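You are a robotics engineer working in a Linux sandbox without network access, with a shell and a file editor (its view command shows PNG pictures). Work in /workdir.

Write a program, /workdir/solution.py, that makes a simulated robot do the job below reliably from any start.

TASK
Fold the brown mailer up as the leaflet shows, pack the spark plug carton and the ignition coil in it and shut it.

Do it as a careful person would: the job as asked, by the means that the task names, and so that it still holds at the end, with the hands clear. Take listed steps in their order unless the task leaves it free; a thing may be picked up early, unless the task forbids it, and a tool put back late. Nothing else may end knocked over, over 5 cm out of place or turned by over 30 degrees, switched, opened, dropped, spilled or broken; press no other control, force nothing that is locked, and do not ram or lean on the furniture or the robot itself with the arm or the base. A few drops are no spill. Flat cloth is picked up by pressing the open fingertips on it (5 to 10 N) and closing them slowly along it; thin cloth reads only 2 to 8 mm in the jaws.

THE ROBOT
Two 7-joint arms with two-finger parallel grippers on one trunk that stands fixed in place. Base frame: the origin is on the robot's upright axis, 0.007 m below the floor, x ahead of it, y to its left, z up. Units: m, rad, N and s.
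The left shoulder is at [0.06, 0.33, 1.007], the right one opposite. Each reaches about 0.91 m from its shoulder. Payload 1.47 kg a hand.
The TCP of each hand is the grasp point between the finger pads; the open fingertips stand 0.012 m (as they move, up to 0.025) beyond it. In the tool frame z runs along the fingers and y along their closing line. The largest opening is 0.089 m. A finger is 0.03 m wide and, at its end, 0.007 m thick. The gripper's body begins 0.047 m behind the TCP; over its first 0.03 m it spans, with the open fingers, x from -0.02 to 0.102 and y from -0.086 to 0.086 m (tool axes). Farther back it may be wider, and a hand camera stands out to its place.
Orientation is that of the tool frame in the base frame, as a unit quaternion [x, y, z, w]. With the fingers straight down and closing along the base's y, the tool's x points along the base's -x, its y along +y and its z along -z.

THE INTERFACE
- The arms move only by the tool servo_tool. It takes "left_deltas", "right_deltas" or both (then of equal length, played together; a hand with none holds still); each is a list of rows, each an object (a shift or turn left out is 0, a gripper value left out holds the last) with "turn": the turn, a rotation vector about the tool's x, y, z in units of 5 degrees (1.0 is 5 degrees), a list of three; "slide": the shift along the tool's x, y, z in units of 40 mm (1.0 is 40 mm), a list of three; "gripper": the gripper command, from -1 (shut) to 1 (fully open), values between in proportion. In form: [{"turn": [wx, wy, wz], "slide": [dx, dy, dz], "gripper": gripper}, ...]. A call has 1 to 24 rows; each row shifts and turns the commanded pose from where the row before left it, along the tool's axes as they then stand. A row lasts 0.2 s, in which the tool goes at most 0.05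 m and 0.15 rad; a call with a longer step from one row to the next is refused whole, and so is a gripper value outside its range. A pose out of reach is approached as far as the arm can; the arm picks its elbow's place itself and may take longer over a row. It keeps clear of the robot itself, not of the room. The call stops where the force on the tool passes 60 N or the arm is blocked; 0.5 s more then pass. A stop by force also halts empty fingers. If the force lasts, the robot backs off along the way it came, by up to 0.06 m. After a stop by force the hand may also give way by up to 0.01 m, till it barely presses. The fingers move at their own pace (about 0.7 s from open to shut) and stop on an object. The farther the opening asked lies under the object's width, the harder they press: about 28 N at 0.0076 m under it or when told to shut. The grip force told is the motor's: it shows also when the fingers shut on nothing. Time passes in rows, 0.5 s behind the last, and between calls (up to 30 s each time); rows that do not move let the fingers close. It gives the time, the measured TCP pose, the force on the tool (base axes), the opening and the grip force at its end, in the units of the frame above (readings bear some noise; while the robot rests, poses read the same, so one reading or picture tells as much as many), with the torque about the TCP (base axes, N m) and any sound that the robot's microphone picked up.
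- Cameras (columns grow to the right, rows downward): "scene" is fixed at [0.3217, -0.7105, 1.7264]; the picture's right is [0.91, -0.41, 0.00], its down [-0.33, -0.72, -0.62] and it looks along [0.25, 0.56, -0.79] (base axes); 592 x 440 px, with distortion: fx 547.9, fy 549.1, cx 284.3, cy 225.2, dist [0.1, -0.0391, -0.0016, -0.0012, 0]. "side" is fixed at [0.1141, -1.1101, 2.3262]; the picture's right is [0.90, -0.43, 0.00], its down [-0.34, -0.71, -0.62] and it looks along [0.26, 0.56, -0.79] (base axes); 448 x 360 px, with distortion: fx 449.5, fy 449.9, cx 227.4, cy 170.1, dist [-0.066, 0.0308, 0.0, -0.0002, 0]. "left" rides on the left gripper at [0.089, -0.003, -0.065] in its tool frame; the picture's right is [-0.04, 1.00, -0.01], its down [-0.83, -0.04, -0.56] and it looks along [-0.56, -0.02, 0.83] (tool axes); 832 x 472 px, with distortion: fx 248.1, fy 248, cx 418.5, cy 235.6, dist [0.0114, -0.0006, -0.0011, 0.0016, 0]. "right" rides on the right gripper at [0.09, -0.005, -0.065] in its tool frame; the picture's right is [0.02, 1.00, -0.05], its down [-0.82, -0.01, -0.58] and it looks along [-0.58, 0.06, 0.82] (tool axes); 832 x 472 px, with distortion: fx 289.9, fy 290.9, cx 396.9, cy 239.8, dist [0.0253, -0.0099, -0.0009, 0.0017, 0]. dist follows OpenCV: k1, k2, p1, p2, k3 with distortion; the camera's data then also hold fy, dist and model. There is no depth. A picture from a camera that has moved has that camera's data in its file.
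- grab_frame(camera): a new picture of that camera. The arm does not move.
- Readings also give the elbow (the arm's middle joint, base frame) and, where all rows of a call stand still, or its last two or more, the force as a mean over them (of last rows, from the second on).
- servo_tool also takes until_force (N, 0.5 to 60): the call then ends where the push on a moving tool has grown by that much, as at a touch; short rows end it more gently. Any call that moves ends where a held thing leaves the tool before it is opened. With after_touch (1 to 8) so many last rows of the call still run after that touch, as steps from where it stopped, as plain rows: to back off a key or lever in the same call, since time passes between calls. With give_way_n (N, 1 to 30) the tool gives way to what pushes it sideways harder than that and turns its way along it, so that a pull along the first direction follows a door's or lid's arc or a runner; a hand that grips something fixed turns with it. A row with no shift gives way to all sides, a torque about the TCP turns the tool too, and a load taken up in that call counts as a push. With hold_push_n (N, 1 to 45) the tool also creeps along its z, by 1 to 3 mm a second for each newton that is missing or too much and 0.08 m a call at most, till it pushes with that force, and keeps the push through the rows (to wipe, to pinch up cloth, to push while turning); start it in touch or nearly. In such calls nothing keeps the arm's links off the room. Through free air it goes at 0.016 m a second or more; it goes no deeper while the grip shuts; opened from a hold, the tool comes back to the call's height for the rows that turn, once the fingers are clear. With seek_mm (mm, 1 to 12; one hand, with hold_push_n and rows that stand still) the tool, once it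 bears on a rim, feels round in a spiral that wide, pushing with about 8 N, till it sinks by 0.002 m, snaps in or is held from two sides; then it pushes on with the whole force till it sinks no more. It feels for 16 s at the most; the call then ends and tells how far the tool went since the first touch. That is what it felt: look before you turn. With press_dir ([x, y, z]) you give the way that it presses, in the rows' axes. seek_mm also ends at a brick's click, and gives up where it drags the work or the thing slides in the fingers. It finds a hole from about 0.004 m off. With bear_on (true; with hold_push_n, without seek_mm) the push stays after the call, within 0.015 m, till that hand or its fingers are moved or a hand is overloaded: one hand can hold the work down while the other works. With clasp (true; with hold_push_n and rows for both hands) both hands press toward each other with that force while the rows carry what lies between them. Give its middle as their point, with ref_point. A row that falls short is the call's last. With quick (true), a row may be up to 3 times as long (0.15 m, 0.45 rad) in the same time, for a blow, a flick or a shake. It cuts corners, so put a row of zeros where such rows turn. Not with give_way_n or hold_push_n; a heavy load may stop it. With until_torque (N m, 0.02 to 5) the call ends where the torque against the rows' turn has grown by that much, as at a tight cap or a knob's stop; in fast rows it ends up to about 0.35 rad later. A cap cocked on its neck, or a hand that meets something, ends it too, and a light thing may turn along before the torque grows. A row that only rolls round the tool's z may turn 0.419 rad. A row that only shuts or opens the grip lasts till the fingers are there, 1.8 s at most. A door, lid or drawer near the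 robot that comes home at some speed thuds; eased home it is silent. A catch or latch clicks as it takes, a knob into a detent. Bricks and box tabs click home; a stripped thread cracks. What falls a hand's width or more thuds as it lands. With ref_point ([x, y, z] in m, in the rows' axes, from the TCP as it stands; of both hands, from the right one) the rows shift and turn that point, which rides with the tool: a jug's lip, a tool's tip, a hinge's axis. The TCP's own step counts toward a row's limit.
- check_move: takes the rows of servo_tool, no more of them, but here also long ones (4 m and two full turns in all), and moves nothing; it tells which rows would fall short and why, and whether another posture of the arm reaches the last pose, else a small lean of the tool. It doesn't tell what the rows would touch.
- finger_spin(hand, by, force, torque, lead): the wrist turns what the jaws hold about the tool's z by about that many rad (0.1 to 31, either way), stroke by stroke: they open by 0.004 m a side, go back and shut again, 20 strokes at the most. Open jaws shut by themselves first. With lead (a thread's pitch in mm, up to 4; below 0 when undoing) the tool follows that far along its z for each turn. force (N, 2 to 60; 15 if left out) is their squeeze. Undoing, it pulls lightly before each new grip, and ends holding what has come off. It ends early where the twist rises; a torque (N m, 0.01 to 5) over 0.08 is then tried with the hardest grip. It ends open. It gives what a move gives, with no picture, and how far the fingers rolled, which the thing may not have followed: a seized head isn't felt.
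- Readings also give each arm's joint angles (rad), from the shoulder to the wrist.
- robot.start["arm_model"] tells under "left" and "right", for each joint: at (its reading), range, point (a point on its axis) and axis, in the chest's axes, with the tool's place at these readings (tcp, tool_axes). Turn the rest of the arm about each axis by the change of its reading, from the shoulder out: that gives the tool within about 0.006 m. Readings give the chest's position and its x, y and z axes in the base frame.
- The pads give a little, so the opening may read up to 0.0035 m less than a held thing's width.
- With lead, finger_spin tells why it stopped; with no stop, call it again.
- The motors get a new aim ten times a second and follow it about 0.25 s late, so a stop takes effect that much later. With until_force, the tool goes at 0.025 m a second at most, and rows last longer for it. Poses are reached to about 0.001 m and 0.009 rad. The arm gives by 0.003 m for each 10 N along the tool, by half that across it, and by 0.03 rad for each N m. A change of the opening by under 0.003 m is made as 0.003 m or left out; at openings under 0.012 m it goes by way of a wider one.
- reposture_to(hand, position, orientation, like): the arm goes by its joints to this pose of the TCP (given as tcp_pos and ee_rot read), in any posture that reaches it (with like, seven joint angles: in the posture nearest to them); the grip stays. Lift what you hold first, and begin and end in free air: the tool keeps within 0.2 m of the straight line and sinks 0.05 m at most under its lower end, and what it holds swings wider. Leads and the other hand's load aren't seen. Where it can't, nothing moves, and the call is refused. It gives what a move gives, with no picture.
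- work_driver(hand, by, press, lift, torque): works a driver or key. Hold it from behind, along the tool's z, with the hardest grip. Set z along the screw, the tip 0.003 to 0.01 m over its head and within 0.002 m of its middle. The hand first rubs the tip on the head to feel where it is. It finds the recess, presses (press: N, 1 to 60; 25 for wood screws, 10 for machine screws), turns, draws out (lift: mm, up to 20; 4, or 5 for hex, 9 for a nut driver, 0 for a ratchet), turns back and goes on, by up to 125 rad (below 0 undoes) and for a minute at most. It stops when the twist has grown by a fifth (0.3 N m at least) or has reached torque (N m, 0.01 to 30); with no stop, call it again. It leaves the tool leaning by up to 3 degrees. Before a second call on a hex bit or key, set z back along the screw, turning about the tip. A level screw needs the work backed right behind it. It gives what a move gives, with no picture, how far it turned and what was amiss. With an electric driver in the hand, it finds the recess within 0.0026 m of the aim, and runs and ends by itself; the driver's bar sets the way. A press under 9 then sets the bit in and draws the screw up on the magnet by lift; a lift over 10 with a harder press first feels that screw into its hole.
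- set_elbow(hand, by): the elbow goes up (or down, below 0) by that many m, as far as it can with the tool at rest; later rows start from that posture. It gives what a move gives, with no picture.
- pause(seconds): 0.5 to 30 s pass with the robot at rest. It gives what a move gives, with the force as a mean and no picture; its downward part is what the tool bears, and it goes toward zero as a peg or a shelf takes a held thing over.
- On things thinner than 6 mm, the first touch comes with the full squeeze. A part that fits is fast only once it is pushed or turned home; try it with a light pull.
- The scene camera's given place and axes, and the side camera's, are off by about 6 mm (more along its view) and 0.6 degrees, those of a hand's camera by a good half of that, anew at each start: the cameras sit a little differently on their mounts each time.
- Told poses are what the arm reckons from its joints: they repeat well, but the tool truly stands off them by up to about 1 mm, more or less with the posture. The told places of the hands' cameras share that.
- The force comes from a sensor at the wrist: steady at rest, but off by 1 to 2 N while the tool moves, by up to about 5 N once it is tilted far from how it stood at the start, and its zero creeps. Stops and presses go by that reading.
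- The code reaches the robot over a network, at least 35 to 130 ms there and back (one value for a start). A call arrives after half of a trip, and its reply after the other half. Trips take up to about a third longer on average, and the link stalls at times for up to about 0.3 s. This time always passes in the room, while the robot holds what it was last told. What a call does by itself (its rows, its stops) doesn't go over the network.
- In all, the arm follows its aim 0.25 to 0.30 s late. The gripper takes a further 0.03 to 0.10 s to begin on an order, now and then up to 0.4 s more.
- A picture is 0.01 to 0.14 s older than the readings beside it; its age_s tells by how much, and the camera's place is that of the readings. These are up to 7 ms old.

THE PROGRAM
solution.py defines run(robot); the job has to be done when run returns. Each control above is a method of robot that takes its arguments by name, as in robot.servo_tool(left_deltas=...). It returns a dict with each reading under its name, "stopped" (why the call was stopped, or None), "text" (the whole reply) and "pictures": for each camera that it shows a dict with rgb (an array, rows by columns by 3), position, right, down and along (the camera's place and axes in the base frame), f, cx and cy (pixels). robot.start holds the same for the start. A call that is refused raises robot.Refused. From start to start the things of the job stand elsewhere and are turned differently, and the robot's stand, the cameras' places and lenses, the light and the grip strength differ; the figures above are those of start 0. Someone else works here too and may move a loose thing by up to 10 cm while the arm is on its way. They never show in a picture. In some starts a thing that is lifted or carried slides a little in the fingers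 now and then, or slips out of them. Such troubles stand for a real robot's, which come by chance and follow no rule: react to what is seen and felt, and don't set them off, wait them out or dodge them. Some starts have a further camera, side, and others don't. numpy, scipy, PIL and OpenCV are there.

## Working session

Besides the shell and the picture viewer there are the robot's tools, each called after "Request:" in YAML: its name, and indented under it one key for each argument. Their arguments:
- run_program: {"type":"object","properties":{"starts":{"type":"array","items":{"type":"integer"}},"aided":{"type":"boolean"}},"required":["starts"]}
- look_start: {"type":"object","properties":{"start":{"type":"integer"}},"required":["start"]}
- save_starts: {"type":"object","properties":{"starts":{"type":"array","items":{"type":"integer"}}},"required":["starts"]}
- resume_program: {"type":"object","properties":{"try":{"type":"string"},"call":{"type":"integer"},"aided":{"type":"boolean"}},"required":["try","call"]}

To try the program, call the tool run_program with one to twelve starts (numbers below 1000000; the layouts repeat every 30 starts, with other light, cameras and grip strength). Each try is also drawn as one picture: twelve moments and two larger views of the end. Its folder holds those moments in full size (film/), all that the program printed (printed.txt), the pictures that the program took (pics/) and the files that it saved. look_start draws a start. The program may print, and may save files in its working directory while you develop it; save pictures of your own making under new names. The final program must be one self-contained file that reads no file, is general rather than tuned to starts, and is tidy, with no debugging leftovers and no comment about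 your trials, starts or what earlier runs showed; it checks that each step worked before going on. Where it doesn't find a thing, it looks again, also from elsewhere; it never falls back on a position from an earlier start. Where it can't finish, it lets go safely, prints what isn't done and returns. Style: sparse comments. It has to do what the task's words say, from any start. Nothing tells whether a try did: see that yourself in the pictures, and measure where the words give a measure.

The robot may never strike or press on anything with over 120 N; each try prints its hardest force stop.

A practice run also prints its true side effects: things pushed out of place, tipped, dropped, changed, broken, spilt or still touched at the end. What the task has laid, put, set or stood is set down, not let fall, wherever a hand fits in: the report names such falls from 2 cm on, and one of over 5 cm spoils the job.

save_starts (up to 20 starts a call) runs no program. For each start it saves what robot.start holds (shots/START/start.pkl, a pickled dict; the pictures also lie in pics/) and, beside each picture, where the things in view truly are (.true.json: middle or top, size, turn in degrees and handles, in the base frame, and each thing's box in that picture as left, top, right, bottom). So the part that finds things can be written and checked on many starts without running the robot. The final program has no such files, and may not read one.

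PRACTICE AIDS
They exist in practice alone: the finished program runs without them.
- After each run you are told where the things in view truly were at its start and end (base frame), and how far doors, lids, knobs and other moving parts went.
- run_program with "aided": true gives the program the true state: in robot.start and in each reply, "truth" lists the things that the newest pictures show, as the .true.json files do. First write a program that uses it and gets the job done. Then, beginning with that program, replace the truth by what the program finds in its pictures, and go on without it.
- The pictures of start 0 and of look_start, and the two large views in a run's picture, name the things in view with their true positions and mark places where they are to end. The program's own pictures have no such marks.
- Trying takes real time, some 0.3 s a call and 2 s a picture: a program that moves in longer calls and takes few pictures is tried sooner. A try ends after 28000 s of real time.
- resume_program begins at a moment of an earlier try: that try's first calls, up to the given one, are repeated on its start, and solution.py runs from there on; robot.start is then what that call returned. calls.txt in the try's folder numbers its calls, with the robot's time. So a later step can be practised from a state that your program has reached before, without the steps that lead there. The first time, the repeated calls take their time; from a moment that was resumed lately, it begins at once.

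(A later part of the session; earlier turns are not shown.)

```bash
cd /workdir && cat dev/m1b_push.py dev/m2_bench.py
```

```text
def turned(v, deg):
    return np.stack([v[..., 0] * cos(deg) - v[..., 1] * sin(deg), v[..., 0] * sin(deg) + v[..., 1] * cos(deg)], -1)


def carried(places, point):
    return places[..., :2] + turned(np.asarray(point, float), places[..., 2])


class Push:
    """Two fingertips push a straight edge of the flat mailer, which slides along an arc that friction sets."""
    BALANCE, SPREAD = np.array([0, 57.]), 125
    EDGES = [(203.5, 0, 180, 53), (172, 52.5, -93, 32), (172, -52.5, 93, 32), (0, -110.6, 90, 80), (48, -110.6, 90, 44),
             (0, 270, -90, 80), (125, 179, 180, 20), (104, 206.7, -110, 20)]

    def __init__(self, s, edge, offset, slant):
        self.point, self.heading, self.gap = np.array([s * edge[0], edge[1]]), 90 + s * (edge[2] - 90), edge[3]
        arm = self.point + spin(self.heading) @ [0, offset * self.gap] - self.BALANCE
        force = spin(self.heading + slant)[:, 0]
        rate = (arm[0] * force[1] - arm[1] * force[0] + 1e-3) / self.SPREAD ** 2
        pole = self.BALANCE + spin(90) @ force / rate
        turns = np.degrees(np.arange(0, 170, 12) / np.linalg.norm(self.point - pole)) * np.sign(rate)
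        self.way = np.c_[pole - turned(pole, turns), turns]
        self.tip = self.point - 16 * spin(self.heading)[:, 0]

    def places(self, starts):
        return np.dstack([carried(starts[:, None], self.way[:, :2]), starts[:, None, 2] + self.way[:, 2]])

    def possible(self, places, table):
        """The hand that can push as far as each place, or 0."""
        tip, middle = carried(places, self.tip), carried(places, self.BALANCE)
        ends, front = table.inside(middle)
        room = np.minimum(sample(table.room, table.cells(middle), 0), ends)
        fine = (front > np.minimum(70, front[:, :1] - 1)) & (room > np.minimum(250, room[:, :1] - 1)) & (table.inside(tip)[0] > 150)
        for side in (-1, 1):
            front = table.inside(carried(places, self.tip + spin(self.heading) @ [0, side * (self.gap / 2 + 3)]))[1]
            fine &= (front < -22) | (np.minimum.accumulate(front, 1) > 26) | (np.gradient(front, axis=1) < -3)
        hand = np.zeros(fine.shape, int)
        for s in NAME:
            near = (abs(np.linalg.norm(tip - SHOULDER[s], axis=-1) - 480) < 210) & (s * table.across(tip) > -70)
            hand[np.minimum.accumulate(fine & near, 1)] = s
        hand[:, 0] = 0
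        return hand


PUSHES = [Push(s, edge, offset, slant) for edge in Push.EDGES for s in (NAME if edge[0] else [RIGHT])
          for offset in (-.4, 0, .4) for slant in (-12, 0, 12)]


def misplacement(places, goal):
    """Under 1 is near enough."""
    shift = (places[..., :2] - goal[:2]) @ spin(goal[2])
    return np.sqrt((shift[..., 0] / 24) ** 2 + (shift[..., 1] / 14) ** 2 + (wrap(places[..., 2] - goal[2]) / 7) ** 2)


def plan_pushes(start, goal, table, flat):
    """A beam search for the fewest pushes; each is its hand, the push and the places that the mailer passes."""
    pushes = [push for push in PUSHES if flat or push.point[1] < 100]
    starts, plans, best = start[None], [[]], (np.inf, [])
    for depth in range(9):
        places = np.array([push.places(starts) for push in pushes])
        hands = np.array([push.possible(p, table) for push, p in zip(pushes, places)])
        ends, index = places[hands != 0], np.argwhere(hands)
        if not len(ends):
            break
        miss = misplacement(ends, goal)
        order = np.argsort(miss)
        order = order[np.sort(np.unique(ends[order] // [16, 16, 7] @ [1, 1e3, 1e6], return_index=True)[1])[:300]]
        starts, plans = ends[order], [plans[n] + [(hands[k, n, i], pushes[k], places[k, n, :i + 1].copy())] for k, n, i in index[order]]
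        if miss.min() + .25 * depth < best[0]:
            best = miss.min() + .25 * depth, plans[0]
        if miss.min() < .6:
            break
    return best[1]


class Bench:
    """Finds the things on the table and moves them about."""

    def __init__(self, robot):
        self.hands = Hands(robot)
        self.mounts = {s: np.zeros(6) for s in NAME}
        self.mailer, self.loose = Mailer(), set()
        self.items, self.packed = {}, {}

    def at(self, s, *args, **options):
        return self.box.pose(s, *args, **options)

    def views(self):
        return [View(self.hands.robot.grab_frame(camera=NAME[s])['pictures'][NAME[s]], self.mounts[s]) for s in NAME]

    def tour(self, shift=0):
        views = []
        for az, x, y in ((-90, 420, 190), (0, 560, 160), (90, 500, 200)):
            self.hands.move({s: [np.r_[x, shift - s * y, 990, s * (az - 90), 0, 0, 0]] for s in NAME}, settle=1)
            views += self.views()
        return views

    def survey(self, attempt):
        hands, mailer = self.hands, self.mailer
        hands.move({s: [np.r_[min(hands.pose[s][0], 400), hands.pose[s][1:]], np.r_[400, -s * 200, 1000, hands.pose[s][3:]]] for s in NAME})
        views = self.tour(30 * attempt)
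        mailer.update(x=550., y=0., z=742., yaw=0.)
        mailer.search(views[2:], 420, range(-270, 90, 5), 6)
        mailer.fit(views, dict(x=30, y=30, yaw=10, z=30), self.mounts.values(), (24, 14, 8, 4, 3))
        self.check_seen(views, .02)
        self.table = Table(views, mailer)
        self.items = self.table.find_items(views, mailer)
        self.box = mailer.frame()
        mailer['z'] = np.mean([self.feel_table(s) for s in NAME])
        mailer.fit(views, dict(x=30, y=30, yaw=10), self.mounts.values())
        self.table = Table(views, mailer)
        self.items = self.table.find_items(views, mailer)

    def free_spot(self, s, near, taken, clear):
        table = self.table
        ends, front = table.inside(table.GRID)
        reach = np.linalg.norm(table.GRID - SHOULDER[s], axis=-1)
        short = np.max([clear - table.distance_from(taken), 110 - ends, 70 - front, 140 - table.room, reach - 660, 300 - reach], 0)
        cost = 50 * np.maximum(short, 0) + np.linalg.norm(table.GRID - table.frame.point([s * near[0], near[1], 0])[:2], axis=-1)
        return table.GRID.reshape(-1, 2)[cost.argmin()]

    def feel_table(self, s):
        hands = self.hands
        taken = np.any([self.table.under(thing, 0) for thing in (self.mailer, *self.items.values())], 0)
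        spot = self.free_spot(s, (230, 90), taken, 40)
        at = lambda z: np.r_[spot, self.mailer['z'] + z, 0, 0, 0, 0]
        hands.go(s, at(150), at(70))
        if sample(*[(v.bare, v.project(at(0)[None, :3] + [[0, -20, 0], [0, 20, 0]])) for v in self.views()][s == LEFT]).min() < .5:
            raise Trouble('something lies where the table was to be felt')
        hands.go(s, at(14))
        missed = hands.go(s, at(-14), speed=10, until_force=3)
        z = hands.measured(s)[2] + .3 * hands.read(s, 'wrist_force')[2]
        log('table', z, 'seen', self.mailer['z'])  #DBG
        hands.go(s, at(180))
        if missed:
            raise Trouble('the table top was not felt')
        return z

    def check_seen(self, views, share=.12):
        good, wrong = self.mailer.agreement(views)
        if good < 40 or wrong > share * good:
            raise Trouble('the mailer is not seen where it should be')

    def look(self):
        """Brings the mailer's place up to date, and tells how far it has moved."""
        mailer, views = self.mailer, self.views()
        before, self.seen = dict(mailer), views
        spreads = dict.fromkeys(self.loose, 6) | dict(x=10, y=10, yaw=5)
        mailer.fit(views, spreads)
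        try:
            self.check_seen(views, .05)
        except Trouble:
            mailer.update(before)
            mailer.search(views, 140, range(-48, 49, 4))
            mailer.fit(views, spreads)
            self.check_seen(views)
        mailer['yaw'] = wrap(mailer['yaw'] + 90) - 90
        self.box = mailer.frame()
        return np.hypot(mailer['x'] - before['x'], mailer['y'] - before['y']) + 2 * abs(wrap(mailer['yaw'] - before['yaw']))

    def confirm(self, within=12):
        if self.look() > within:
            raise Trouble('the mailer has moved')

    def parked(self, s, az=0):
        return self.at(s, (240, -10, 150), az, (10, 0))

    def park(self, worker=None, az=180):
        self.hands.move({s: [self.parked(s, az * (s == worker))] for s in NAME})
        for s in NAME:
            self.hands.elbow_up(s)

    def stand_back(self):
        depth = np.clip(500 - self.table.frame.origin[0], 40, 200)
        self.hands.move({s: [self.table.frame.pose(s, (300, depth, 200), 0, (5, 0))] for s in NAME})
        for s in NAME:
            self.hands.elbow_up(s)

    def work_place(self, overhang):
        """The front wall is lifted where it overhangs the table's edge; the rest is done farther in."""
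        frame, slack = self.table.frame, max(self.table.length / 2 - 505, 0)
        across = np.clip(self.table.across(np.array([500, 0])), -slack, slack)
        edge = frame.point([across, 0, 0])[0]
        depth = np.clip(520 - edge, 45, 80) if overhang else np.clip(550 - edge, 76, 260)
        return np.r_[frame.point([across, depth, 0])[:2], frame.yaw]

    def find_items(self):
        for shift in (0, 60, -60):
            self.stand_back()
            self.items = self.table.find_items(self.tour(shift), self.mailer)
            if set(self.items) | set(self.packed) == set(SIZES):
                break
        self.stand_back()

    def strain(self, s, pose):
        """How much a pose lacks in reach, or in room toward the table's ends."""
        parts = pose[:3] + [[0, 0, -271], [89, 0, -90], [0, 86, -80], [0, -86, -80]] @ axes(pose).T
        reach = np.linalg.norm(parts[0, :2] - SHOULDER[s])
        inward = pose[4:6] @ unit(SHOULDER[s] - pose[:2])
        twist = abs(pose[3] - bearing(pose[:2] - SHOULDER[s]))
        lacks = [reach - 690, 290 - reach, 3 * (inward - 12), 3 * (twist - 145), -70 - s * self.table.across(pose)]
        return np.maximum(np.r_[lacks, [105, 45, 15, 15] - self.table.inside(parts)[0]], 0).sum()

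    def grip_pose(self, s, centre, az, lean, gap):
        outward = bearing(centre - SHOULDER[s])
        z = self.mailer['z'] + 6.5 + 15 * abs(sin(lean[0])) + gap / 2 * abs(sin(lean[1]))
        return np.r_[centre, z, outward + wrap(az - outward), spin(az) @ lean, gap]

    def choose_grip(self, item):
        options = [(s, turned_by, (along, across)) for s in NAME for turned_by in (0, 180)
                   for along in range(-30, 31, 10) for across in (-12, 0, 12)]
        return min(options, key=lambda o: self.strain(o[0], self.grip_pose(o[0], item.place()[:2], item['yaw'] + o[1], o[2], 50))
                   + .1 * abs(o[2][0] - 10) + abs(o[2][1]) + 4 * (o[2] != (10, 0)))

    def pick(self, name):
        hands = self.hands
        if name not in self.items:
            self.find_items()
        if name not in self.items:
            raise Trouble(f'the {name} is not to be seen')
        item = self.items.pop(name)
        s, turned_by, lean = self.choose_grip(item)
        at = lambda z, gap: self.grip_pose(s, item.place()[:2], item['yaw'] + turned_by, lean, gap) + [0, 0, z, 0, 0, 0, 0]
        hands.go(s, at(150, 0), at(150, OPEN))
        views = self.views()
        hands.go(s, at(55, OPEN))
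        views += self.views()
        item.fit(views, dict(x=10, y=10, yaw=10, length=5, width=4, height=2))
        good, wrong = item.agreement(views)
        log('item', name, np.array(list(item.values())), good, wrong, s, lean)  #DBG
        if good < 25 or wrong > .4 * good:
            raise Trouble(f'the {name} has moved')
        wide = min(item['width'] + 28, OPEN)
        hands.go(s, at(32, wide))
        if not hands.go(s, at(0, wide), until_force=6):
            raise Trouble(f'the fingers came down on the {name}')
        for gap in np.arange(item['width'] + 7, 12, -3.1):
            hands.go(s, np.r_[hands.pose[s][:6], gap], settle=1)
            if hands.read(s, 'grip_force') > 6:
                break
        else:
            raise Trouble(f'the {name} is not between the fingers')
        log('grip', gap, hands.measured(s)[6], hands.read(s, 'grip_force'))  #DBG
        hands.carrying = True
        hands.go(s, hands.raised(s, 36), speed=80)
        return s, item, lean

    def set_down(self, s, pose):
        hands = self.hands
        hands.go(s, pose - [0, 0, 2, 0, 0, 0, 0], speed=20, until_force=3)
        hands.carrying = False
        hands.go(s, hands.pose[s] + [0, 0, 0, 0, 0, 0, 13], settle=2)
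        hands.go(s, hands.raised(s, 75), speed=100)

    def move_aside(self, name, taken):
        s, item, lean = self.pick(name)
        self.put_aside(s, name, item, lean, taken)

    def put_aside(self, s, name, item, lean, taken):
        hands = self.hands
        taken = np.any([taken] + [self.table.under(other, 20) for other in self.items.values()], 0)
        spot = self.free_spot(s, (340, 150), taken, 75)
        at = lambda az, lean: self.grip_pose(s, spot, az, lean, hands.pose[s][6])
        az = min(range(0, 360, 15), key=lambda az: self.strain(s, at(az, lean)) + self.strain(s, at(az, (10, 0)))
                 + .02 * abs(at(az, lean)[3] - hands.pose[s][3]))
        pose = np.r_[spot, hands.pose[s][2], at(az, lean)[3:]]
        hands.go(s, pose, pose - [0, 0, 24, 0, 0, 0, 0], speed=120)
        self.set_down(s, hands.raised(s, -12))
        hands.go(s, hands.raised(s, 100))
        item.update(x=spot[0] * 1., y=spot[1] * 1., yaw=az * 1.)
        self.items[name] = item
        self.stand_back()

    def swept(self, plan):
        """The part of the table that the pushes and the folding need."""
        table, ghost = self.table, Mailer(z=0)
        taken = np.zeros(table.GRID.shape[:2], np.uint8)
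        areas = [(place, strip(-x, x, y, y)) for x, y in ((275, 45), (205, 60), (170, 125))
                 for place in np.linspace(self.work_place(True), self.work_place(False), 6)[-1 if x > 205 else 0:]]
        for _, push, places in plan:
            for place in places:
                ghost.update(x=place[0], y=place[1], yaw=place[2])
                taken |= ghost.covers(table.cells, taken.shape)
                areas.append((place, push.tip + turned(np.array(strip(-25, 25, *[push.gap / 2 + 15] * 2)), push.heading)))
        for place, corners in areas:
            cv2.fillConvexPoly(taken, np.int32(table.cells(carried(place, corners))), 1)
        return taken > 0

    def push(self, s, push, count):
        hands, mailer = self.hands, self.mailer

        def way():
            places = push.places(mailer.place()[None])[0, :count]
            tips = carried(places, push.tip)
            az = places[:, 2] + push.heading
            az -= 180 * round((az.mean() - bearing(tips.mean(0) - SHOULDER[s])) / 180)
            poses = [np.r_[tip, mailer['z'] - 1.3, a, 0, 0, push.gap] for tip, a in zip(tips, az)]
            return [poses[0] - np.r_[7 * spin(places[0, 2] + push.heading)[:, 0], 0, 0, 0, 0, 0]] + poses

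        above = lambda z: way()[0] + [0, 0, z, 0, 0, 0, 0]
        hands.go(s, above(130), above(50))
        if self.look() < 8:
            hands.go(s, above(9))
            hands.go(s, *way(), until_force=14)
            mailer.update(zip(('x', 'y', 'yaw'), push.places(mailer.place()[None])[0, count - 1]))
        hands.go(s, hands.raised(s, 100))

    def place_blank(self):
        goal = self.work_place(True)
        for _ in range(20):
            self.stand_back()
            self.look()
            gone = [name for name, item in self.items.items() if np.dot(item.agreement(self.seen), (1, -1)) < -5]
            if gone or len(self.items) < len(SIZES):
                self.find_items()
                self.look()
            there = misplacement(self.mailer.place(), goal) < 1
            plan = [] if there else plan_pushes(self.mailer.place(), goal, self.table, self.mailer['back'] < 3)
            log('plan', [(s, p.point.tolist(), np.round(w[-1]).tolist()) for s, p, w in plan[:1]], len(plan))  #DBG
            taken = self.swept(plan)
            in_way = [name for name, item in self.items.items() if (self.table.under(item, 14) & taken).any()]
            if in_way:
                self.move_aside(in_way[0], taken | self.table.under(self.mailer, 0))
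            elif there:
                return
            elif plan:
                self.push(*plan[0][:2], len(plan[0][2]))
            else:
                break
        raise Trouble('the flat mailer could not be brought to the table\'s edge')
```

```bash
cd /workdir && cat dev/m3_fold.py dev/dbg.py dev/x_all.py; cat last.sh ll.sh lib.py
```

```text
class Job(Bench):
    """The folding. Places are in the mailer's frame, for the right hand; s mirrors them."""

    def expect(self, panel, low, high):
        self.measure(panel)
        if not low <= self.mailer[panel] <= high:
            raise Trouble(f'the fold stands at {self.mailer[panel]:.0f} degrees')

    def folded(self, panel, angle):
        self.mailer[panel] = angle
        self.loose.add(panel)

    def hold(self, s, x, y, lean, above=10, gap=0):
        hands = self.hands
        at = lambda z: self.at(s, (x, y, z), 0, lean, gap, (14, 0))
        hands.go(s, at(85))
        self.confirm()
        hands.go(s, at(above))
        hands.go(s, at(-8), speed=15, until_force=6)
        hands.bear(s, 25)
        self.confirm()

    def hold_flap(self, s):
        self.hold(s, 185, -4, (12, 0), gap=64)

    def let_go(self, s):
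        self.hands.go(s, self.hands.raised(s, 95))

    def under_front(self, s, hinge, angle, x):
        radius = hinge + 110.6
        lean = float(np.clip(25 - (angle - 20) / 2, 0, 25))
        y = hinge - radius * cos(angle) - 1.2 * sin(angle) + 14 * sin(lean)
        return self.at(s, (x, y, radius * sin(angle) - 14 * cos(lean)), 90, (0, -lean), 0, (15, 0))

    def reach_under_front(self, s, x):
        pose = self.under_front(s, 0, 0, x)
        shift = lambda y, z: pose + np.r_[spin(self.box.yaw) @ [0, y], z, 0, 0, 0, 0]
        self.hands.go(s, shift(-14, 110), shift(-14, 32))
        if not self.hands.go(s, shift(-14, 8), shift(3, 0), until_force=10):
            raise Trouble('the finger did not get under the front wall')

    def crease_back(self, attempt, s=RIGHT):
        """Lifting the base against the back wall leaves the lid standing off the table, where a finger gets under it."""
        hands = self.hands
        self.place_blank()
        self.park(s, 90)
        self.hold(-s, 40, 78, (18, 4), 35)
        self.reach_under_front(s, 55)
        hands.go(s, *[self.under_front(s, 56.2, a, 55) for a in steps(0, 60, 8)], settle=3 + 10 * attempt)
        hands.go(s, *[self.under_front(s, 56.2, a, 55) for a in steps(60, 15, 15)],
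                 self.at(s, (55, -140, 60), 90, (0, -25), 0, (15, 0)), self.parked(s, 90))
        self.let_go(-s)
        self.folded('back', 21)
        self.park()
        self.expect('back', 14, 60)

    def on_front(self, s, angle):
        return self.at(s, (40, -56.2 - 40 * cos(angle) - sin(angle), 1 + 40 * sin(angle) - cos(angle)), 90, corner=(15, 0))

    def fold_front(self, attempt, s=RIGHT):
        hands, top = self.hands, 152 + 3 * attempt
        if self.mailer['front'] < 10 and misplacement(self.mailer.place(), self.work_place(True)) > 1.3:
            self.place_blank()
        self.park(s, 90)
        self.hold(-s, 45, 14, (14, 0), 35)
        self.reach_under_front(s, 40)
        hands.go(s, *[self.under_front(s, -56.2, a, 40) for a in steps(0, 90, 10)], *[self.on_front(s, a) for a in steps(90, top, 10)])
        hands.wait(10 + 8 * attempt)
        truth(self, 'front over')  #DBG
        hands.go(s, *[self.on_front(s, a) for a in steps(top, 80, 15)],
                 self.at(s, (40, -100, 50), 90), self.at(s, (40, -100, 90), 90), self.parked(s, 90))
        self.let_go(-s)
        self.folded('front', 87)
        for side in NAME:
            self.folded(('front ear', side), -13)
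        self.park()
        self.expect('front', 76, 110)

    def on_back(self, s, angle, x=74, radius=195, off=8, az=180, lean=(48, -14)):
        along, normal = np.array([0, cos(angle), sin(angle)]), np.array([0, sin(angle), -cos(angle)])
        return self.box.against(s, [x, 56.2, 1.2] + radius * along + off * normal, normal, az, lean)

    def fold_back(self, attempt, s=RIGHT):
        hands = self.hands
        self.park(s)
        self.hold(-s, 45, 14, (14, 0), 35)
        low = max(self.mailer['back'] - 3, 14)
        hands.go(s, self.at(s, (160, 200, 130), 180, (48, -14)), self.on_back(s, low, 125, 200))
        hands.go(s, self.on_back(s, low), *[self.on_back(s, a) for a in steps(low, 84, 8)], speed=120, settle=3)
        hands.go(s, *[self.on_back(s, a) for a in steps(84, max(low, 28), 12)])
        self.folded('back', max(low, 31))
        self.let_go(-s)
        self.hold_flap(-s)
        hands.go(s, *[self.on_back(s, a) for a in steps(max(low, 28), 120, 8)], speed=150)
        hands.go(s, self.on_back(s, 135, 50, 150, 2, 180, (35, 0)), self.on_back(s, 135, 40, 100, 1, 90, (5, 5)),
                 self.on_back(s, 135, 40, 45, 1, 90, (0, 5)))
        hands.go(s, self.on_back(s, 157, 40, 36, 1, 90, (0, 5)), speed=40)
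        hands.wait(10 + 8 * attempt)
        truth(self, 'back over')  #DBG
        hands.go(s, self.on_back(s, 120, 40, 40, 1, 90, (0, 5)), self.at(s, (60, 125, 50), 90, (15, 0)), speed=80)
        hands.go(s, self.at(s, (220, 125, 110), 90, (15, 0)), self.parked(s, 90))
        self.let_go(-s)
        self.folded('back', 90)
        self.folded('lid', 2)
        for side in NAME:
            self.folded(('back ear', side), -20)
        self.park()
        self.expect('back', 76, 110)

    def on_front_wall(self, s, z, gap):
        return self.at(s, (45, -56.2, z), 0, (8, 0), gap)

    def pinch(self, s, low=28):
        hands = self.hands
        hands.go(s, self.at(s, (170, -70, 130), 0, (8, 0), 44), self.on_front_wall(s, 90, 44))
        self.confirm()
        hands.go(s, self.on_front_wall(s, 70, 44), self.on_front_wall(s, low, 44), self.on_front_wall(s, low, 0), speed=120, settle=3)
        if not 1 < hands.measured(s)[6] < 6:
            raise Trouble('the front wall is not between the fingers')
        self.mailer['front'] = 90
        self.confirm(20)

    def unpinch(self, s):
        hands = self.hands
        hands.go(s, np.r_[hands.pose[s][:6], 30], settle=1)
        hands.go(s, self.on_front_wall(s, 80, 30), self.at(s, (170, -70, 130), 0, (8, 0), 30))

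    def bring_in(self, attempt=0):
        goal = self.work_place(False)
        for _ in range(3):
            if misplacement(self.mailer.place(), goal) < .9:
                return
            s = RIGHT if self.mailer['y'] < 0 else LEFT
            self.pinch(s, 37)
            self.mailer.update(zip(('x', 'y', 'yaw'), goal))
            self.box = self.mailer.frame()
            self.hands.go(s, self.on_front_wall(s, 38, 0), speed=60)
            self.unpinch(s)
            self.park()
            self.look()
        raise Trouble('the mailer does not stay in its place')

    def on_ear(self, s, end, angle, z=37):
        radius = np.interp(angle, (90, 140), (31, 38))
        off = 2 + 6.5 * abs(cos(angle))
        x = 86.7 + radius * cos(angle) + off * sin(angle)
        y = end * (56.2 - radius * sin(angle) + off * cos(angle))
        swing = np.interp(angle, (40, 130), (0, 22 if end > 0 else 0))
        lean = np.interp(angle, (40, 130), (56, 50))
        return self.at(s, (x, y, z), 180 - swing, (lean * cos(swing), -lean * sin(swing)), 0, (15, 0))

    def fold_ears(self, attempt, s):
        hands, ears = self.hands, {1: ('back ear', s), -1: ('front ear', s)}
        self.bring_in()
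        self.park(s)
        self.hold_flap(-s)
        for end, ear in ears.items():
            if self.mailer[ear] < 68:
                at = lambda x, y, z: self.at(s, (x, end * y, z), 180, (56, 0), 0, (15, 0))
                hands.go(s, at(170, 0, 90), at(170, 105, 70), at(118, 105, 37), at(118, 64, 37))
                hands.go(s, *[self.on_ear(s, end, a) for a in steps(0, 150, 12)], speed=60)
                hands.wait(4 + 6 * attempt)
                hands.go(s, self.on_ear(s, end, 125, 42), self.on_ear(s, end, 110, 80), at(120, 0, 90), speed=100)
                self.folded(ear, 81)
                self.confirm()
        for ear in ears.values():
            self.expect(ear, 68, 110)
        self.let_go(-s)
        self.park()
        self.look()

    def rolled(self, s, angle, pivot):
        x, z = np.array([pivot, 0]) + spin(-angle) @ [45 - pivot, 28]
        return self.at(s, (x, -56.2, z), 0, (8 + angle, 0))

    def under_side(self, s, angle):
        lean = np.interp(angle, (30, 90), (50, 25))
        off = np.interp(angle, (20, 60), (9, 4))
        return self.at(s, (89.5 + 102 * cos(angle) + off * sin(angle), -15, 1.2 + 102 * sin(angle) - off * cos(angle)),
                       180, (lean, 0), 0, (15, 0))

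    def raise_side(self, s):
        """One hand tips the mailer by its front wall, so that the other gets under the side wall."""
        hands = self.hands
        pivot = 90 if self.mailer['outer', -s] > 45 else 204
        roll = bearing([pivot + 204, 50])
        beside = lambda z: self.at(s, (225, -15, z), 180, (50, 0), 0, (15, 0))
        hands.move({-s: [self.rolled(-s, roll, pivot)], s: [beside(90), beside(28)]}, settle=2)
        hands.go(s, self.under_side(s, 20))
        hands.go(-s, self.rolled(-s, 0, pivot), speed=60)
        hands.go(s, *[self.under_side(s, a) for a in steps(20, 100, 10)], speed=100, settle=3)
        truth(self, 'side up', ('scene', NAME[s]))  #DBG

    def inner_wall(self, angle, radius):
        """A point on the inner wall's face, and its normal, when it is bent over by this angle."""
        top = min(.75 * angle, 90)
        normal = np.array([cos(angle), 0, sin(angle)])
        hinge = np.array([89.5 - 6 * sin(top), 0, 55.6 + 6 * cos(top)])
        return hinge + radius * np.array([-sin(angle), 0, cos(angle)]) + 1.2 * normal, normal

    def over_side(self, s, angle):
        point, normal = self.inner_wall(angle, np.interp(angle, (40, 105), (27, 13)))
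        return self.box.against(s, point - [0, 12, 0], normal, 180, (np.interp(angle, (20, 80), (35, 60)), 0))

    def lock_side(self, s):
        """One hand backs the outer wall while the other sweeps the inner wall down until its tabs click."""
        hands = self.hands
        inside = lambda x, z: self.at(-s, (-x, 0, z), 0, (28, 0), 0, (-15, 0))
        sweep = lambda angle: inside(*self.inner_wall(angle, 33)[0][::2])
        beside = lambda x, z, corner: self.at(s, (x, -4, z), 180, (55, 0), 0, (15 * corner, 0))
        hands.go(s, *[self.over_side(s, a) for a in steps(20, 115, 10)], speed=80)
        hands.go(-s, *[self.on_front_wall(-s, z, 30) for z in (28, 28, 80)], inside(20, 95), inside(48, 80), sweep(112))
        hands.go(s, beside(85, 62, -1), beside(112, 58, -1), beside(97, 46, 1), beside(91, 44, 1), speed=100)
        hands.clicks = 0
        hands.go(-s, *[sweep(a) for a in steps(112, 160, 10)], speed=50)
        for extra in (0, 3, 6):
            hands.go(s, beside(97, 46, 1), beside(91, 44, 1), speed=100) if extra else None
            hands.go(-s, inside(76, 22), inside(84, 27), inside(92 + extra, 29), speed=25, settle=2)
            hands.go(-s, inside(83.5, 26), inside(83.5, 26), inside(83.5, 14.5), speed=25, settle=2)
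            truth(self, 'dragged', (NAME[s],))  #DBG
            hands.go(s, beside(96, 46, 1), beside(112, 58, -1))
            if hands.clicks < 2:
                hands.go(s, beside(95, 64, -1), beside(83.5, 64, -1))
                hands.go(s, beside(83.5, 53.5 - extra, -1), speed=20, settle=2)
                hands.go(s, beside(85, 66, -1), beside(112, 60, -1))
            if hands.clicks >= 2:
                break
        hands.go(-s, inside(75, 25), inside(60, 110), self.at(-s, (120, -30, 130), 0, (20, 0)))

    def fold_side(self, attempt, s):
        self.bring_in()
        self.park(s)
        self.pinch(-s)
        self.raise_side(s)
        self.lock_side(s)
        for name in ('outer', 'top', 'inner', 'front ear', 'back ear'):
            self.mailer[name, s] = 90
            self.loose.discard((name, s))
        self.park()
        self.expect(('outer', s), 84, 96)

    def pack(self, attempt, name):
        hands = self.hands
        self.bring_in()
        self.stand_back()
        s, item, lean = self.pick(name)
        if lean != (10, 0):
            self.put_aside(s, name, item, lean, self.table.under(self.mailer, 60))
            s, item, lean = self.pick(name)
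        side = -s if s in self.packed.values() else s
        gap, floor = hands.pose[s][6], hands.pose[s][2] - self.mailer['z'] - 36 + 2.4
        hands.go(s, hands.raised(s, 28), speed=80)
        hands.go(s, self.at(s, (200, -20, 75), 225, (-7, -7), gap), self.at(s, (130, -20, 75), 265, (0, -10), gap), speed=150)
        self.look()
        at = lambda y, z: self.at(s, (27 * s * side, y, z), 270, (0, -10), gap)
        hands.go(s, at(-10, 75), at(0, 70), speed=100)
        hands.go(s, at(0, 30), until_force=4)
        self.set_down(s, at(min(53 - item['length'] / 2, 8), floor))
        hands.go(s, self.at(s, (110, -20, 95), 265, (0, -10), hands.pose[s][6]), self.parked(s, 180))
        self.packed[name] = side
        self.park()
        self.look()

    def through_wing(self, s, out, gap):
        return self.at(s, (69 + out * sin(70), 58, 108 + out * cos(70)), 180, (70, 0), gap)

    def on_tuck(self, s, angle, x):
        y, z = np.array([57, 165.3]) + spin(angle) @ [3.5, 38]
        return self.at(s, (x, y + 25, z - 2.3), 0, (15, 0), 44, (15, 0))

    def fold_tuck(self, attempt, s=LEFT):
        """The tuck flap is only creased lightly: its spring against the front wall is what keeps the lid shut."""
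        hands = self.hands
        over = lambda *tip: self.at(s, tip, 0, (15, 0), 44)
        self.bring_in()
        self.park(-s)
        hands.go(-s, self.at(-s, (200, 58, 160), 180, (60, 0), 40), self.through_wing(-s, 75, 40))
        self.confirm()
        hands.go(-s, self.through_wing(-s, 0, 40), self.through_wing(-s, 0, 0), settle=3)
        hands.go(s, over(150, 10, 245), over(20, 100, 240), self.on_tuck(s, -20, 0))
        hands.go(s, *[self.on_tuck(s, a, 0) for a in steps(-20, 100 + 5 * attempt, 15)], speed=50)
        hands.go(s, over(0, 55, 230), over(170, 0, 220))
        hands.go(-s, *[self.through_wing(-s, out, 16) for out in (0, 0, 80)], self.parked(-s, 180))
        self.folded('tuck', 42)
        self.park()
        self.expect('tuck', 30, 75)

    def on_wing(self, s, angle):
        off = 2 + 6.5 * abs(cos(angle))
        return self.at(s, (80 + 35 * cos(angle) + off * sin(angle), 57 - 35 * sin(angle) + off * cos(angle), 103), 180,
                       (np.interp(angle, (20, 120), (45, 62)), 0), 0, (15, 0))

    def fold_wing(self, attempt, s):
        hands, top = self.hands, 170 + 3 * attempt
        at = lambda x, y: self.at(s, (x, y, 103), 180, (45, 0), 0, (15, 0))
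        self.bring_in()
        self.park(s)
        self.pinch(-s, 37)
        hands.go(s, at(142, 50), at(138, 80), at(116, 80))
        hands.go(s, *[self.on_wing(s, a) for a in steps(0, top, 12)], speed=60)
        hands.wait(6 + 8 * attempt)
        truth(self, 'wing over', ('scene', NAME[s]))  #DBG
        hands.go(s, *[self.on_wing(s, a) for a in steps(top, 80, 20)], at(140, 10), speed=100)
        self.folded(('wing', s), 91)
        self.expect(('wing', s), 86, 115)
        self.unpinch(-s)
        hands.go(s, self.parked(s, 180))
        self.park()
        self.look()

    def astride(self, s, lid, tuck, slack=0):
        """One fingertip on the lid and the other on the tuck flap, when they stand at these angles."""
        lean = np.interp(lid, (45, 64), (0, 12))
        front = [0, 109.7] + spin(tuck) @ [3.5, np.interp(lid, (10, 50, 72), (36, 32, 22))]
        span = (3.5 - front[0]) / cos(lid - lean) + slack
        y, z = np.array([56.2, 55.6]) + spin(lid) @ front + spin(lean) @ [span / 2, -2.3]
        return self.at(s, (62, y, z), 0, (20, -lean), span - 4.6, (15, 0))

    def on_lid(self, s, angle):
        y, z = np.array([56.2, 55.6]) + spin(angle) @ [3.5, 62] - spin(12) @ [32.3, 2.3]
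        return self.at(s, (62, y, z), 0, (20, -12), 60, (15, 0))

    def shut_lid(self, attempt):
        hands = self.hands
        self.bring_in()
        s = RIGHT if self.mailer['y'] > -30 else LEFT
        pin = lambda *tip: self.at(-s, tip, 270, (0, -6), 40, (-15, 0))
        over = lambda *tip: self.at(s, tip, 0, (20, 0), 44)
        self.park(-s)
        hands.go(-s, self.at(-s, (170, -70, 130), 200, (8, 0), 40), pin(110, -65, 110), pin(52, -53, 90))
        self.confirm()
        hands.go(-s, pin(52, -53, 66))
        if hands.go(-s, pin(52, -53, 46), speed=15, until_force=5):
            raise Trouble('the front wall was not felt')
        hands.bear(-s, 22)
        self.confirm()
        hands.go(s, over(170, 40, 230), over(55, 55, 230), self.on_tuck(s, 35, 62))
        hands.go(s, *[self.on_tuck(s, a, 62) for a in steps(35, 80, 15)], self.astride(s, 8, 95, 8),
                 *[self.astride(s, a, min(117, 180 - a)) for a in steps(6, 72, 6)], speed=40)
        truth(self, 'lid 72', ('scene', NAME[-s]))  #DBG
        hands.go(s, self.on_lid(s, 79), speed=30)
        hands.go(-s, pin(52, -58, 85), pin(110, -75, 110), self.at(-s, (170, -70, 130), 200, (8, 0), 40))
        hands.go(s, *[self.on_lid(s, a) for a in steps(79, 100, 6)], speed=20, settle=10)
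        self.let_go(s)
        self.mailer.update(lid=91, tuck=88)
        self.loose.clear()
        self.park()
        self.expect('lid', 86, 96)

    def retreat(self):
        hands = self.hands
        hands.carrying = False
        hands.move({s: [np.r_[hands.pose[s][:6], min(hands.measured(s)[6] + 14, OPEN)]] for s in NAME}, settle=2)
        for s in NAME:
            pose = hands.pose[s]
            hands.go(s, pose - np.r_[90 * axes(pose)[:, 2], 0, 0, 0, 0], speed=80)

    def stages(self):
        yield 'find the mailer', self.survey
        yield 'crease the back wall', self.crease_back
        yield 'fold the front wall', self.fold_front
        yield 'fold the back wall', self.fold_back
        for s in (RIGHT, LEFT):
            yield f'fold the {NAME[s]} ears', partial(self.fold_ears, s=s)
        for s in (LEFT, RIGHT):
            yield f'fold the {NAME[s]} side wall', partial(self.fold_side, s=s)
        for name in ('coil', 'carton'):
            yield f'pack the {name}', partial(self.pack, name=name)
        yield 'fold the tuck flap', self.fold_tuck
        for s in (RIGHT, LEFT):
            yield f'fold the {NAME[s]} wing', partial(self.fold_wing, s=s)
        yield 'shut the lid', self.shut_lid


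import pickle, traceback
LOG, TR, REC = open('log.txt', 'w'), open('trace.txt', 'w'), open('looks.pkl', 'wb')
JOB = []
def log(*a):
    print(*[np.round(x, 1).tolist() if isinstance(x, (np.ndarray, float, np.number)) else x for x in a], file=LOG); LOG.flush()
def trace(h, ways, options):
    r = h.reply
    ex = [l for l in r['text'].split('\n') if not l.startswith(('clock', 'left_', 'right_', 'chest', 'stops so', 'left joints', 'right joints'))]
    ex = [l for l in ex if 'force on the tool changed' not in l and ('left the tool' not in l or h.carrying)]
    if ex: log('  !', r['clock'], ex)
    b = JOB[0].box if JOB and getattr(JOB[0], 'box', None) else Frame([0, 0, 0], 0)
    f = lambda v, n=0: ' '.join('%.*f' % (n, x) for x in v)
    for s in ways:
        m = h.measured(s)
        print(h.robot.n, '%.1f' % r['clock'], NAME[s][0], 'tip', f(b.local(m[:3]), 1), '| err', f((m - h.pose[s])[:3] @ turn([0, 0, b.yaw]), 1), f((m - h.pose[s])[3:6]), '| F', f(h.read(s, 'wrist_force') @ turn([0, 0, b.yaw]), 1),
              '| w %.1f' % m[6], '| q', f(h.read(s, 'joint angles'), 1), '| el %.2f' % h.read(s, 'elbow')[1], 'STOP' if r['stopped'] else '', file=TR)
    TR.flush()
TRUE = {'front': 'front wall', 'back': 'back wall', 'lid': 'lid', 'tuck': 'tuck flap'}
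for _s in NAME:
    for _k, _n in (('front ear',) * 2, ('back ear',) * 2, ('outer', 'outer wall'), ('top', 'wall top'), ('inner', 'inner wall'), ('wing', 'lid wing')):
        TRUE[_k, _s] = NAME[_s] + ' ' + _n
short = lambda n: ''.join(w[0] for w in n.split())
class Counter:
    def __init__(self, robot, n=0): self.r = robot; self.n = n; self.pics = 0; self.start = robot.start; self.Refused = robot.Refused; self.T = {}; self.fresh = {}; self.note(robot.start)
    def note(self, r):
        if r.get('truth'):
            new = {t['name'].replace('brown mailer ', ''): t for t in r['truth']}
            self.T.update(new); self.fresh.update(new)
    def __getattr__(self, k):
        def f(**a):
            self.n += 1; self.pics += k == 'grab_frame'
            r = getattr(self.r, k)(**a)
            if k == 'grab_frame': self.note(r)
            else: self.fresh = {}
            return r
        return f
SAID = {}
def truth(job, tag='', cams=('scene',)):
    r = job.hands.robot
    if not r.T: return
    for c in cams: r.grab_frame(camera=c)
    A = {short(n): t['now'] for n, t in r.fresh.items() if t.get('now') is not None and abs(t['now'] - SAID.get(short(n), 0)) > 2}
    SAID.update(A); m = r.T['brown mailer']
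    log('  ', tag, r.n, 'off', job.box.local(np.array(m['centre']) * 1000) - [0, 0, 1.2], wrap(m['yaw'] - job.box.yaw), m.get('tilt') or '', ' '.join('%s=%.0f' % kv for kv in sorted(A.items())))
def state(job):
    return dict(mailer=dict(job.mailer), loose=set(job.loose), mounts={s: m.tolist() for s, m in job.mounts.items()}, items={n: dict(i) for n, i in job.items.items()}, packed=dict(job.packed),
                table=(job.table.frame.origin.tolist(), job.table.frame.yaw, job.table.length, job.table.depth) if hasattr(job, 'table') else None)
def record(job, kind, before, **more):
    r = job.hands.robot
    pickle.dump(dict(kind=kind, call=r.n, pics=r.pics, before=before, after=state(job), truth=dict(r.T), fresh=list(r.fresh), **more), REC); REC.flush()
_look = Bench.look
def look(self):
    before = state(self)
    try:
        moved = _look(self)
    finally:
        record(self, 'look', before, by=traceback.extract_stack()[-2].name)
    truth(self, 'look %.0f %d/%d' % (moved, *self.mailer.agreement(self.seen)), ())
    return moved
Bench.look = look
def restore(job, st):
    job.mailer.update(st['mailer']); job.loose = st['loose']; job.packed = st['packed']; job.box = job.mailer.frame()
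    for s in NAME: job.mounts[s][:] = st['mounts'][s]; job.hands.pose[s][6] *= job.hands.pose[s][6] > 3
    job.items = {n: Item(**v) for n, v in st['items'].items()}
    t = job.table = Table.__new__(Table); t.frame = Frame(*st['table'][:2]); t.length, t.depth = st['table'][2:]
    t.room = np.float32(np.maximum(450 - t.inside(t.GRID)[1], 0))
def measure(self, panel):
    before = state(self)
    r = self.hands.robot
    r.grab_frame(camera='scene')
    self.look()
    record(self, 'measure', before, panel=panel)
    log('   measure', panel, 'fit', self.mailer[panel], 'true', r.T[TRUE[panel]]['now'], '' if TRUE[panel] in r.fresh else 'STALE')
    if TRUE[panel] in r.fresh: self.mailer[panel] = r.T[TRUE[panel]]['now']
Job.measure = measure
def run(robot):
    job = Job(Counter(robot, RESUME['call'] if RESUME else 0)); JOB.append(job)
    if RESUME: restore(job, RESUME['after'])
    for k, (name, stage) in enumerate(job.stages()):
        if RESUME and k < RESUME['k']: continue
        if k >= UNTIL: break
        log('STAGE', k, name, 'call', job.hands.robot.n, 't', job.hands.reply['clock']); record(job, 'stage', None, k=k)
        try: stage(0)
        except Exception as e:
            log('FAILED', traceback.format_exc()[-600:] if not isinstance(e, Trouble) else e); truth(job, 'failed', ('scene', 'left', 'right')); return
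    log('DONE', job.hands.reply['clock'])
date +%T; for d in $(ls -d /workdir/runs/* | tail -${1:-1}); do echo $d; cat $d/log.txt; [ -z "$1" ] && cat $d/trace.txt; done; true
sh /workdir/last.sh ${1:-1} | sed -E 's/ (lbe|lfe|rbe|rfe|liw|low|lwt|riw|row|rwt)=[0-9]+//g' | cut -c1-180
import json,glob,os,time,sys
for f in ('m0_motion','m1_sight','m1b_push'):
    if os.path.exists(f'/workdir/dev/{f}.py'): exec(compile(open(f'/workdir/dev/{f}.py').read(),f,'exec'))
def pic(f):
    c=json.load(open(f[:-4]+'.json')); c['rgb']=cv2.imread(f)[...,::-1].copy(); return c
def draw(shapes,v,scale=1):
    im=cv2.resize(v.picture['rgb'][...,::-1].copy(),None,fx=scale,fy=scale)
    for m in shapes:
        for p in m.silhouette(v)[2]: cv2.circle(im,tuple(np.int32((p+.5)*scale).tolist()),1,(0,0,255),-1)
        for p in m.edges(v,3)[2]: cv2.circle(im,tuple(np.int32((p+.5)*scale).tolist()),1,(0,255,0),-1)
    return im
def sheet(f,ims,cols):
    h,w=max(i.shape[0] for i in ims),max(i.shape[1] for i in ims)
    ims=[np.pad(i,((0,h-i.shape[0]),(0,w-i.shape[1]),(0,0))) for i in ims]
    while len(ims)%cols: ims.append(ims[0]*0)
    cv2.imwrite(f,np.vstack([np.hstack(ims[i:i+cols]) for i in range(0,len(ims),cols)]))
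np.set_printoptions(precision=1,suppress=True,linewidth=170)
```

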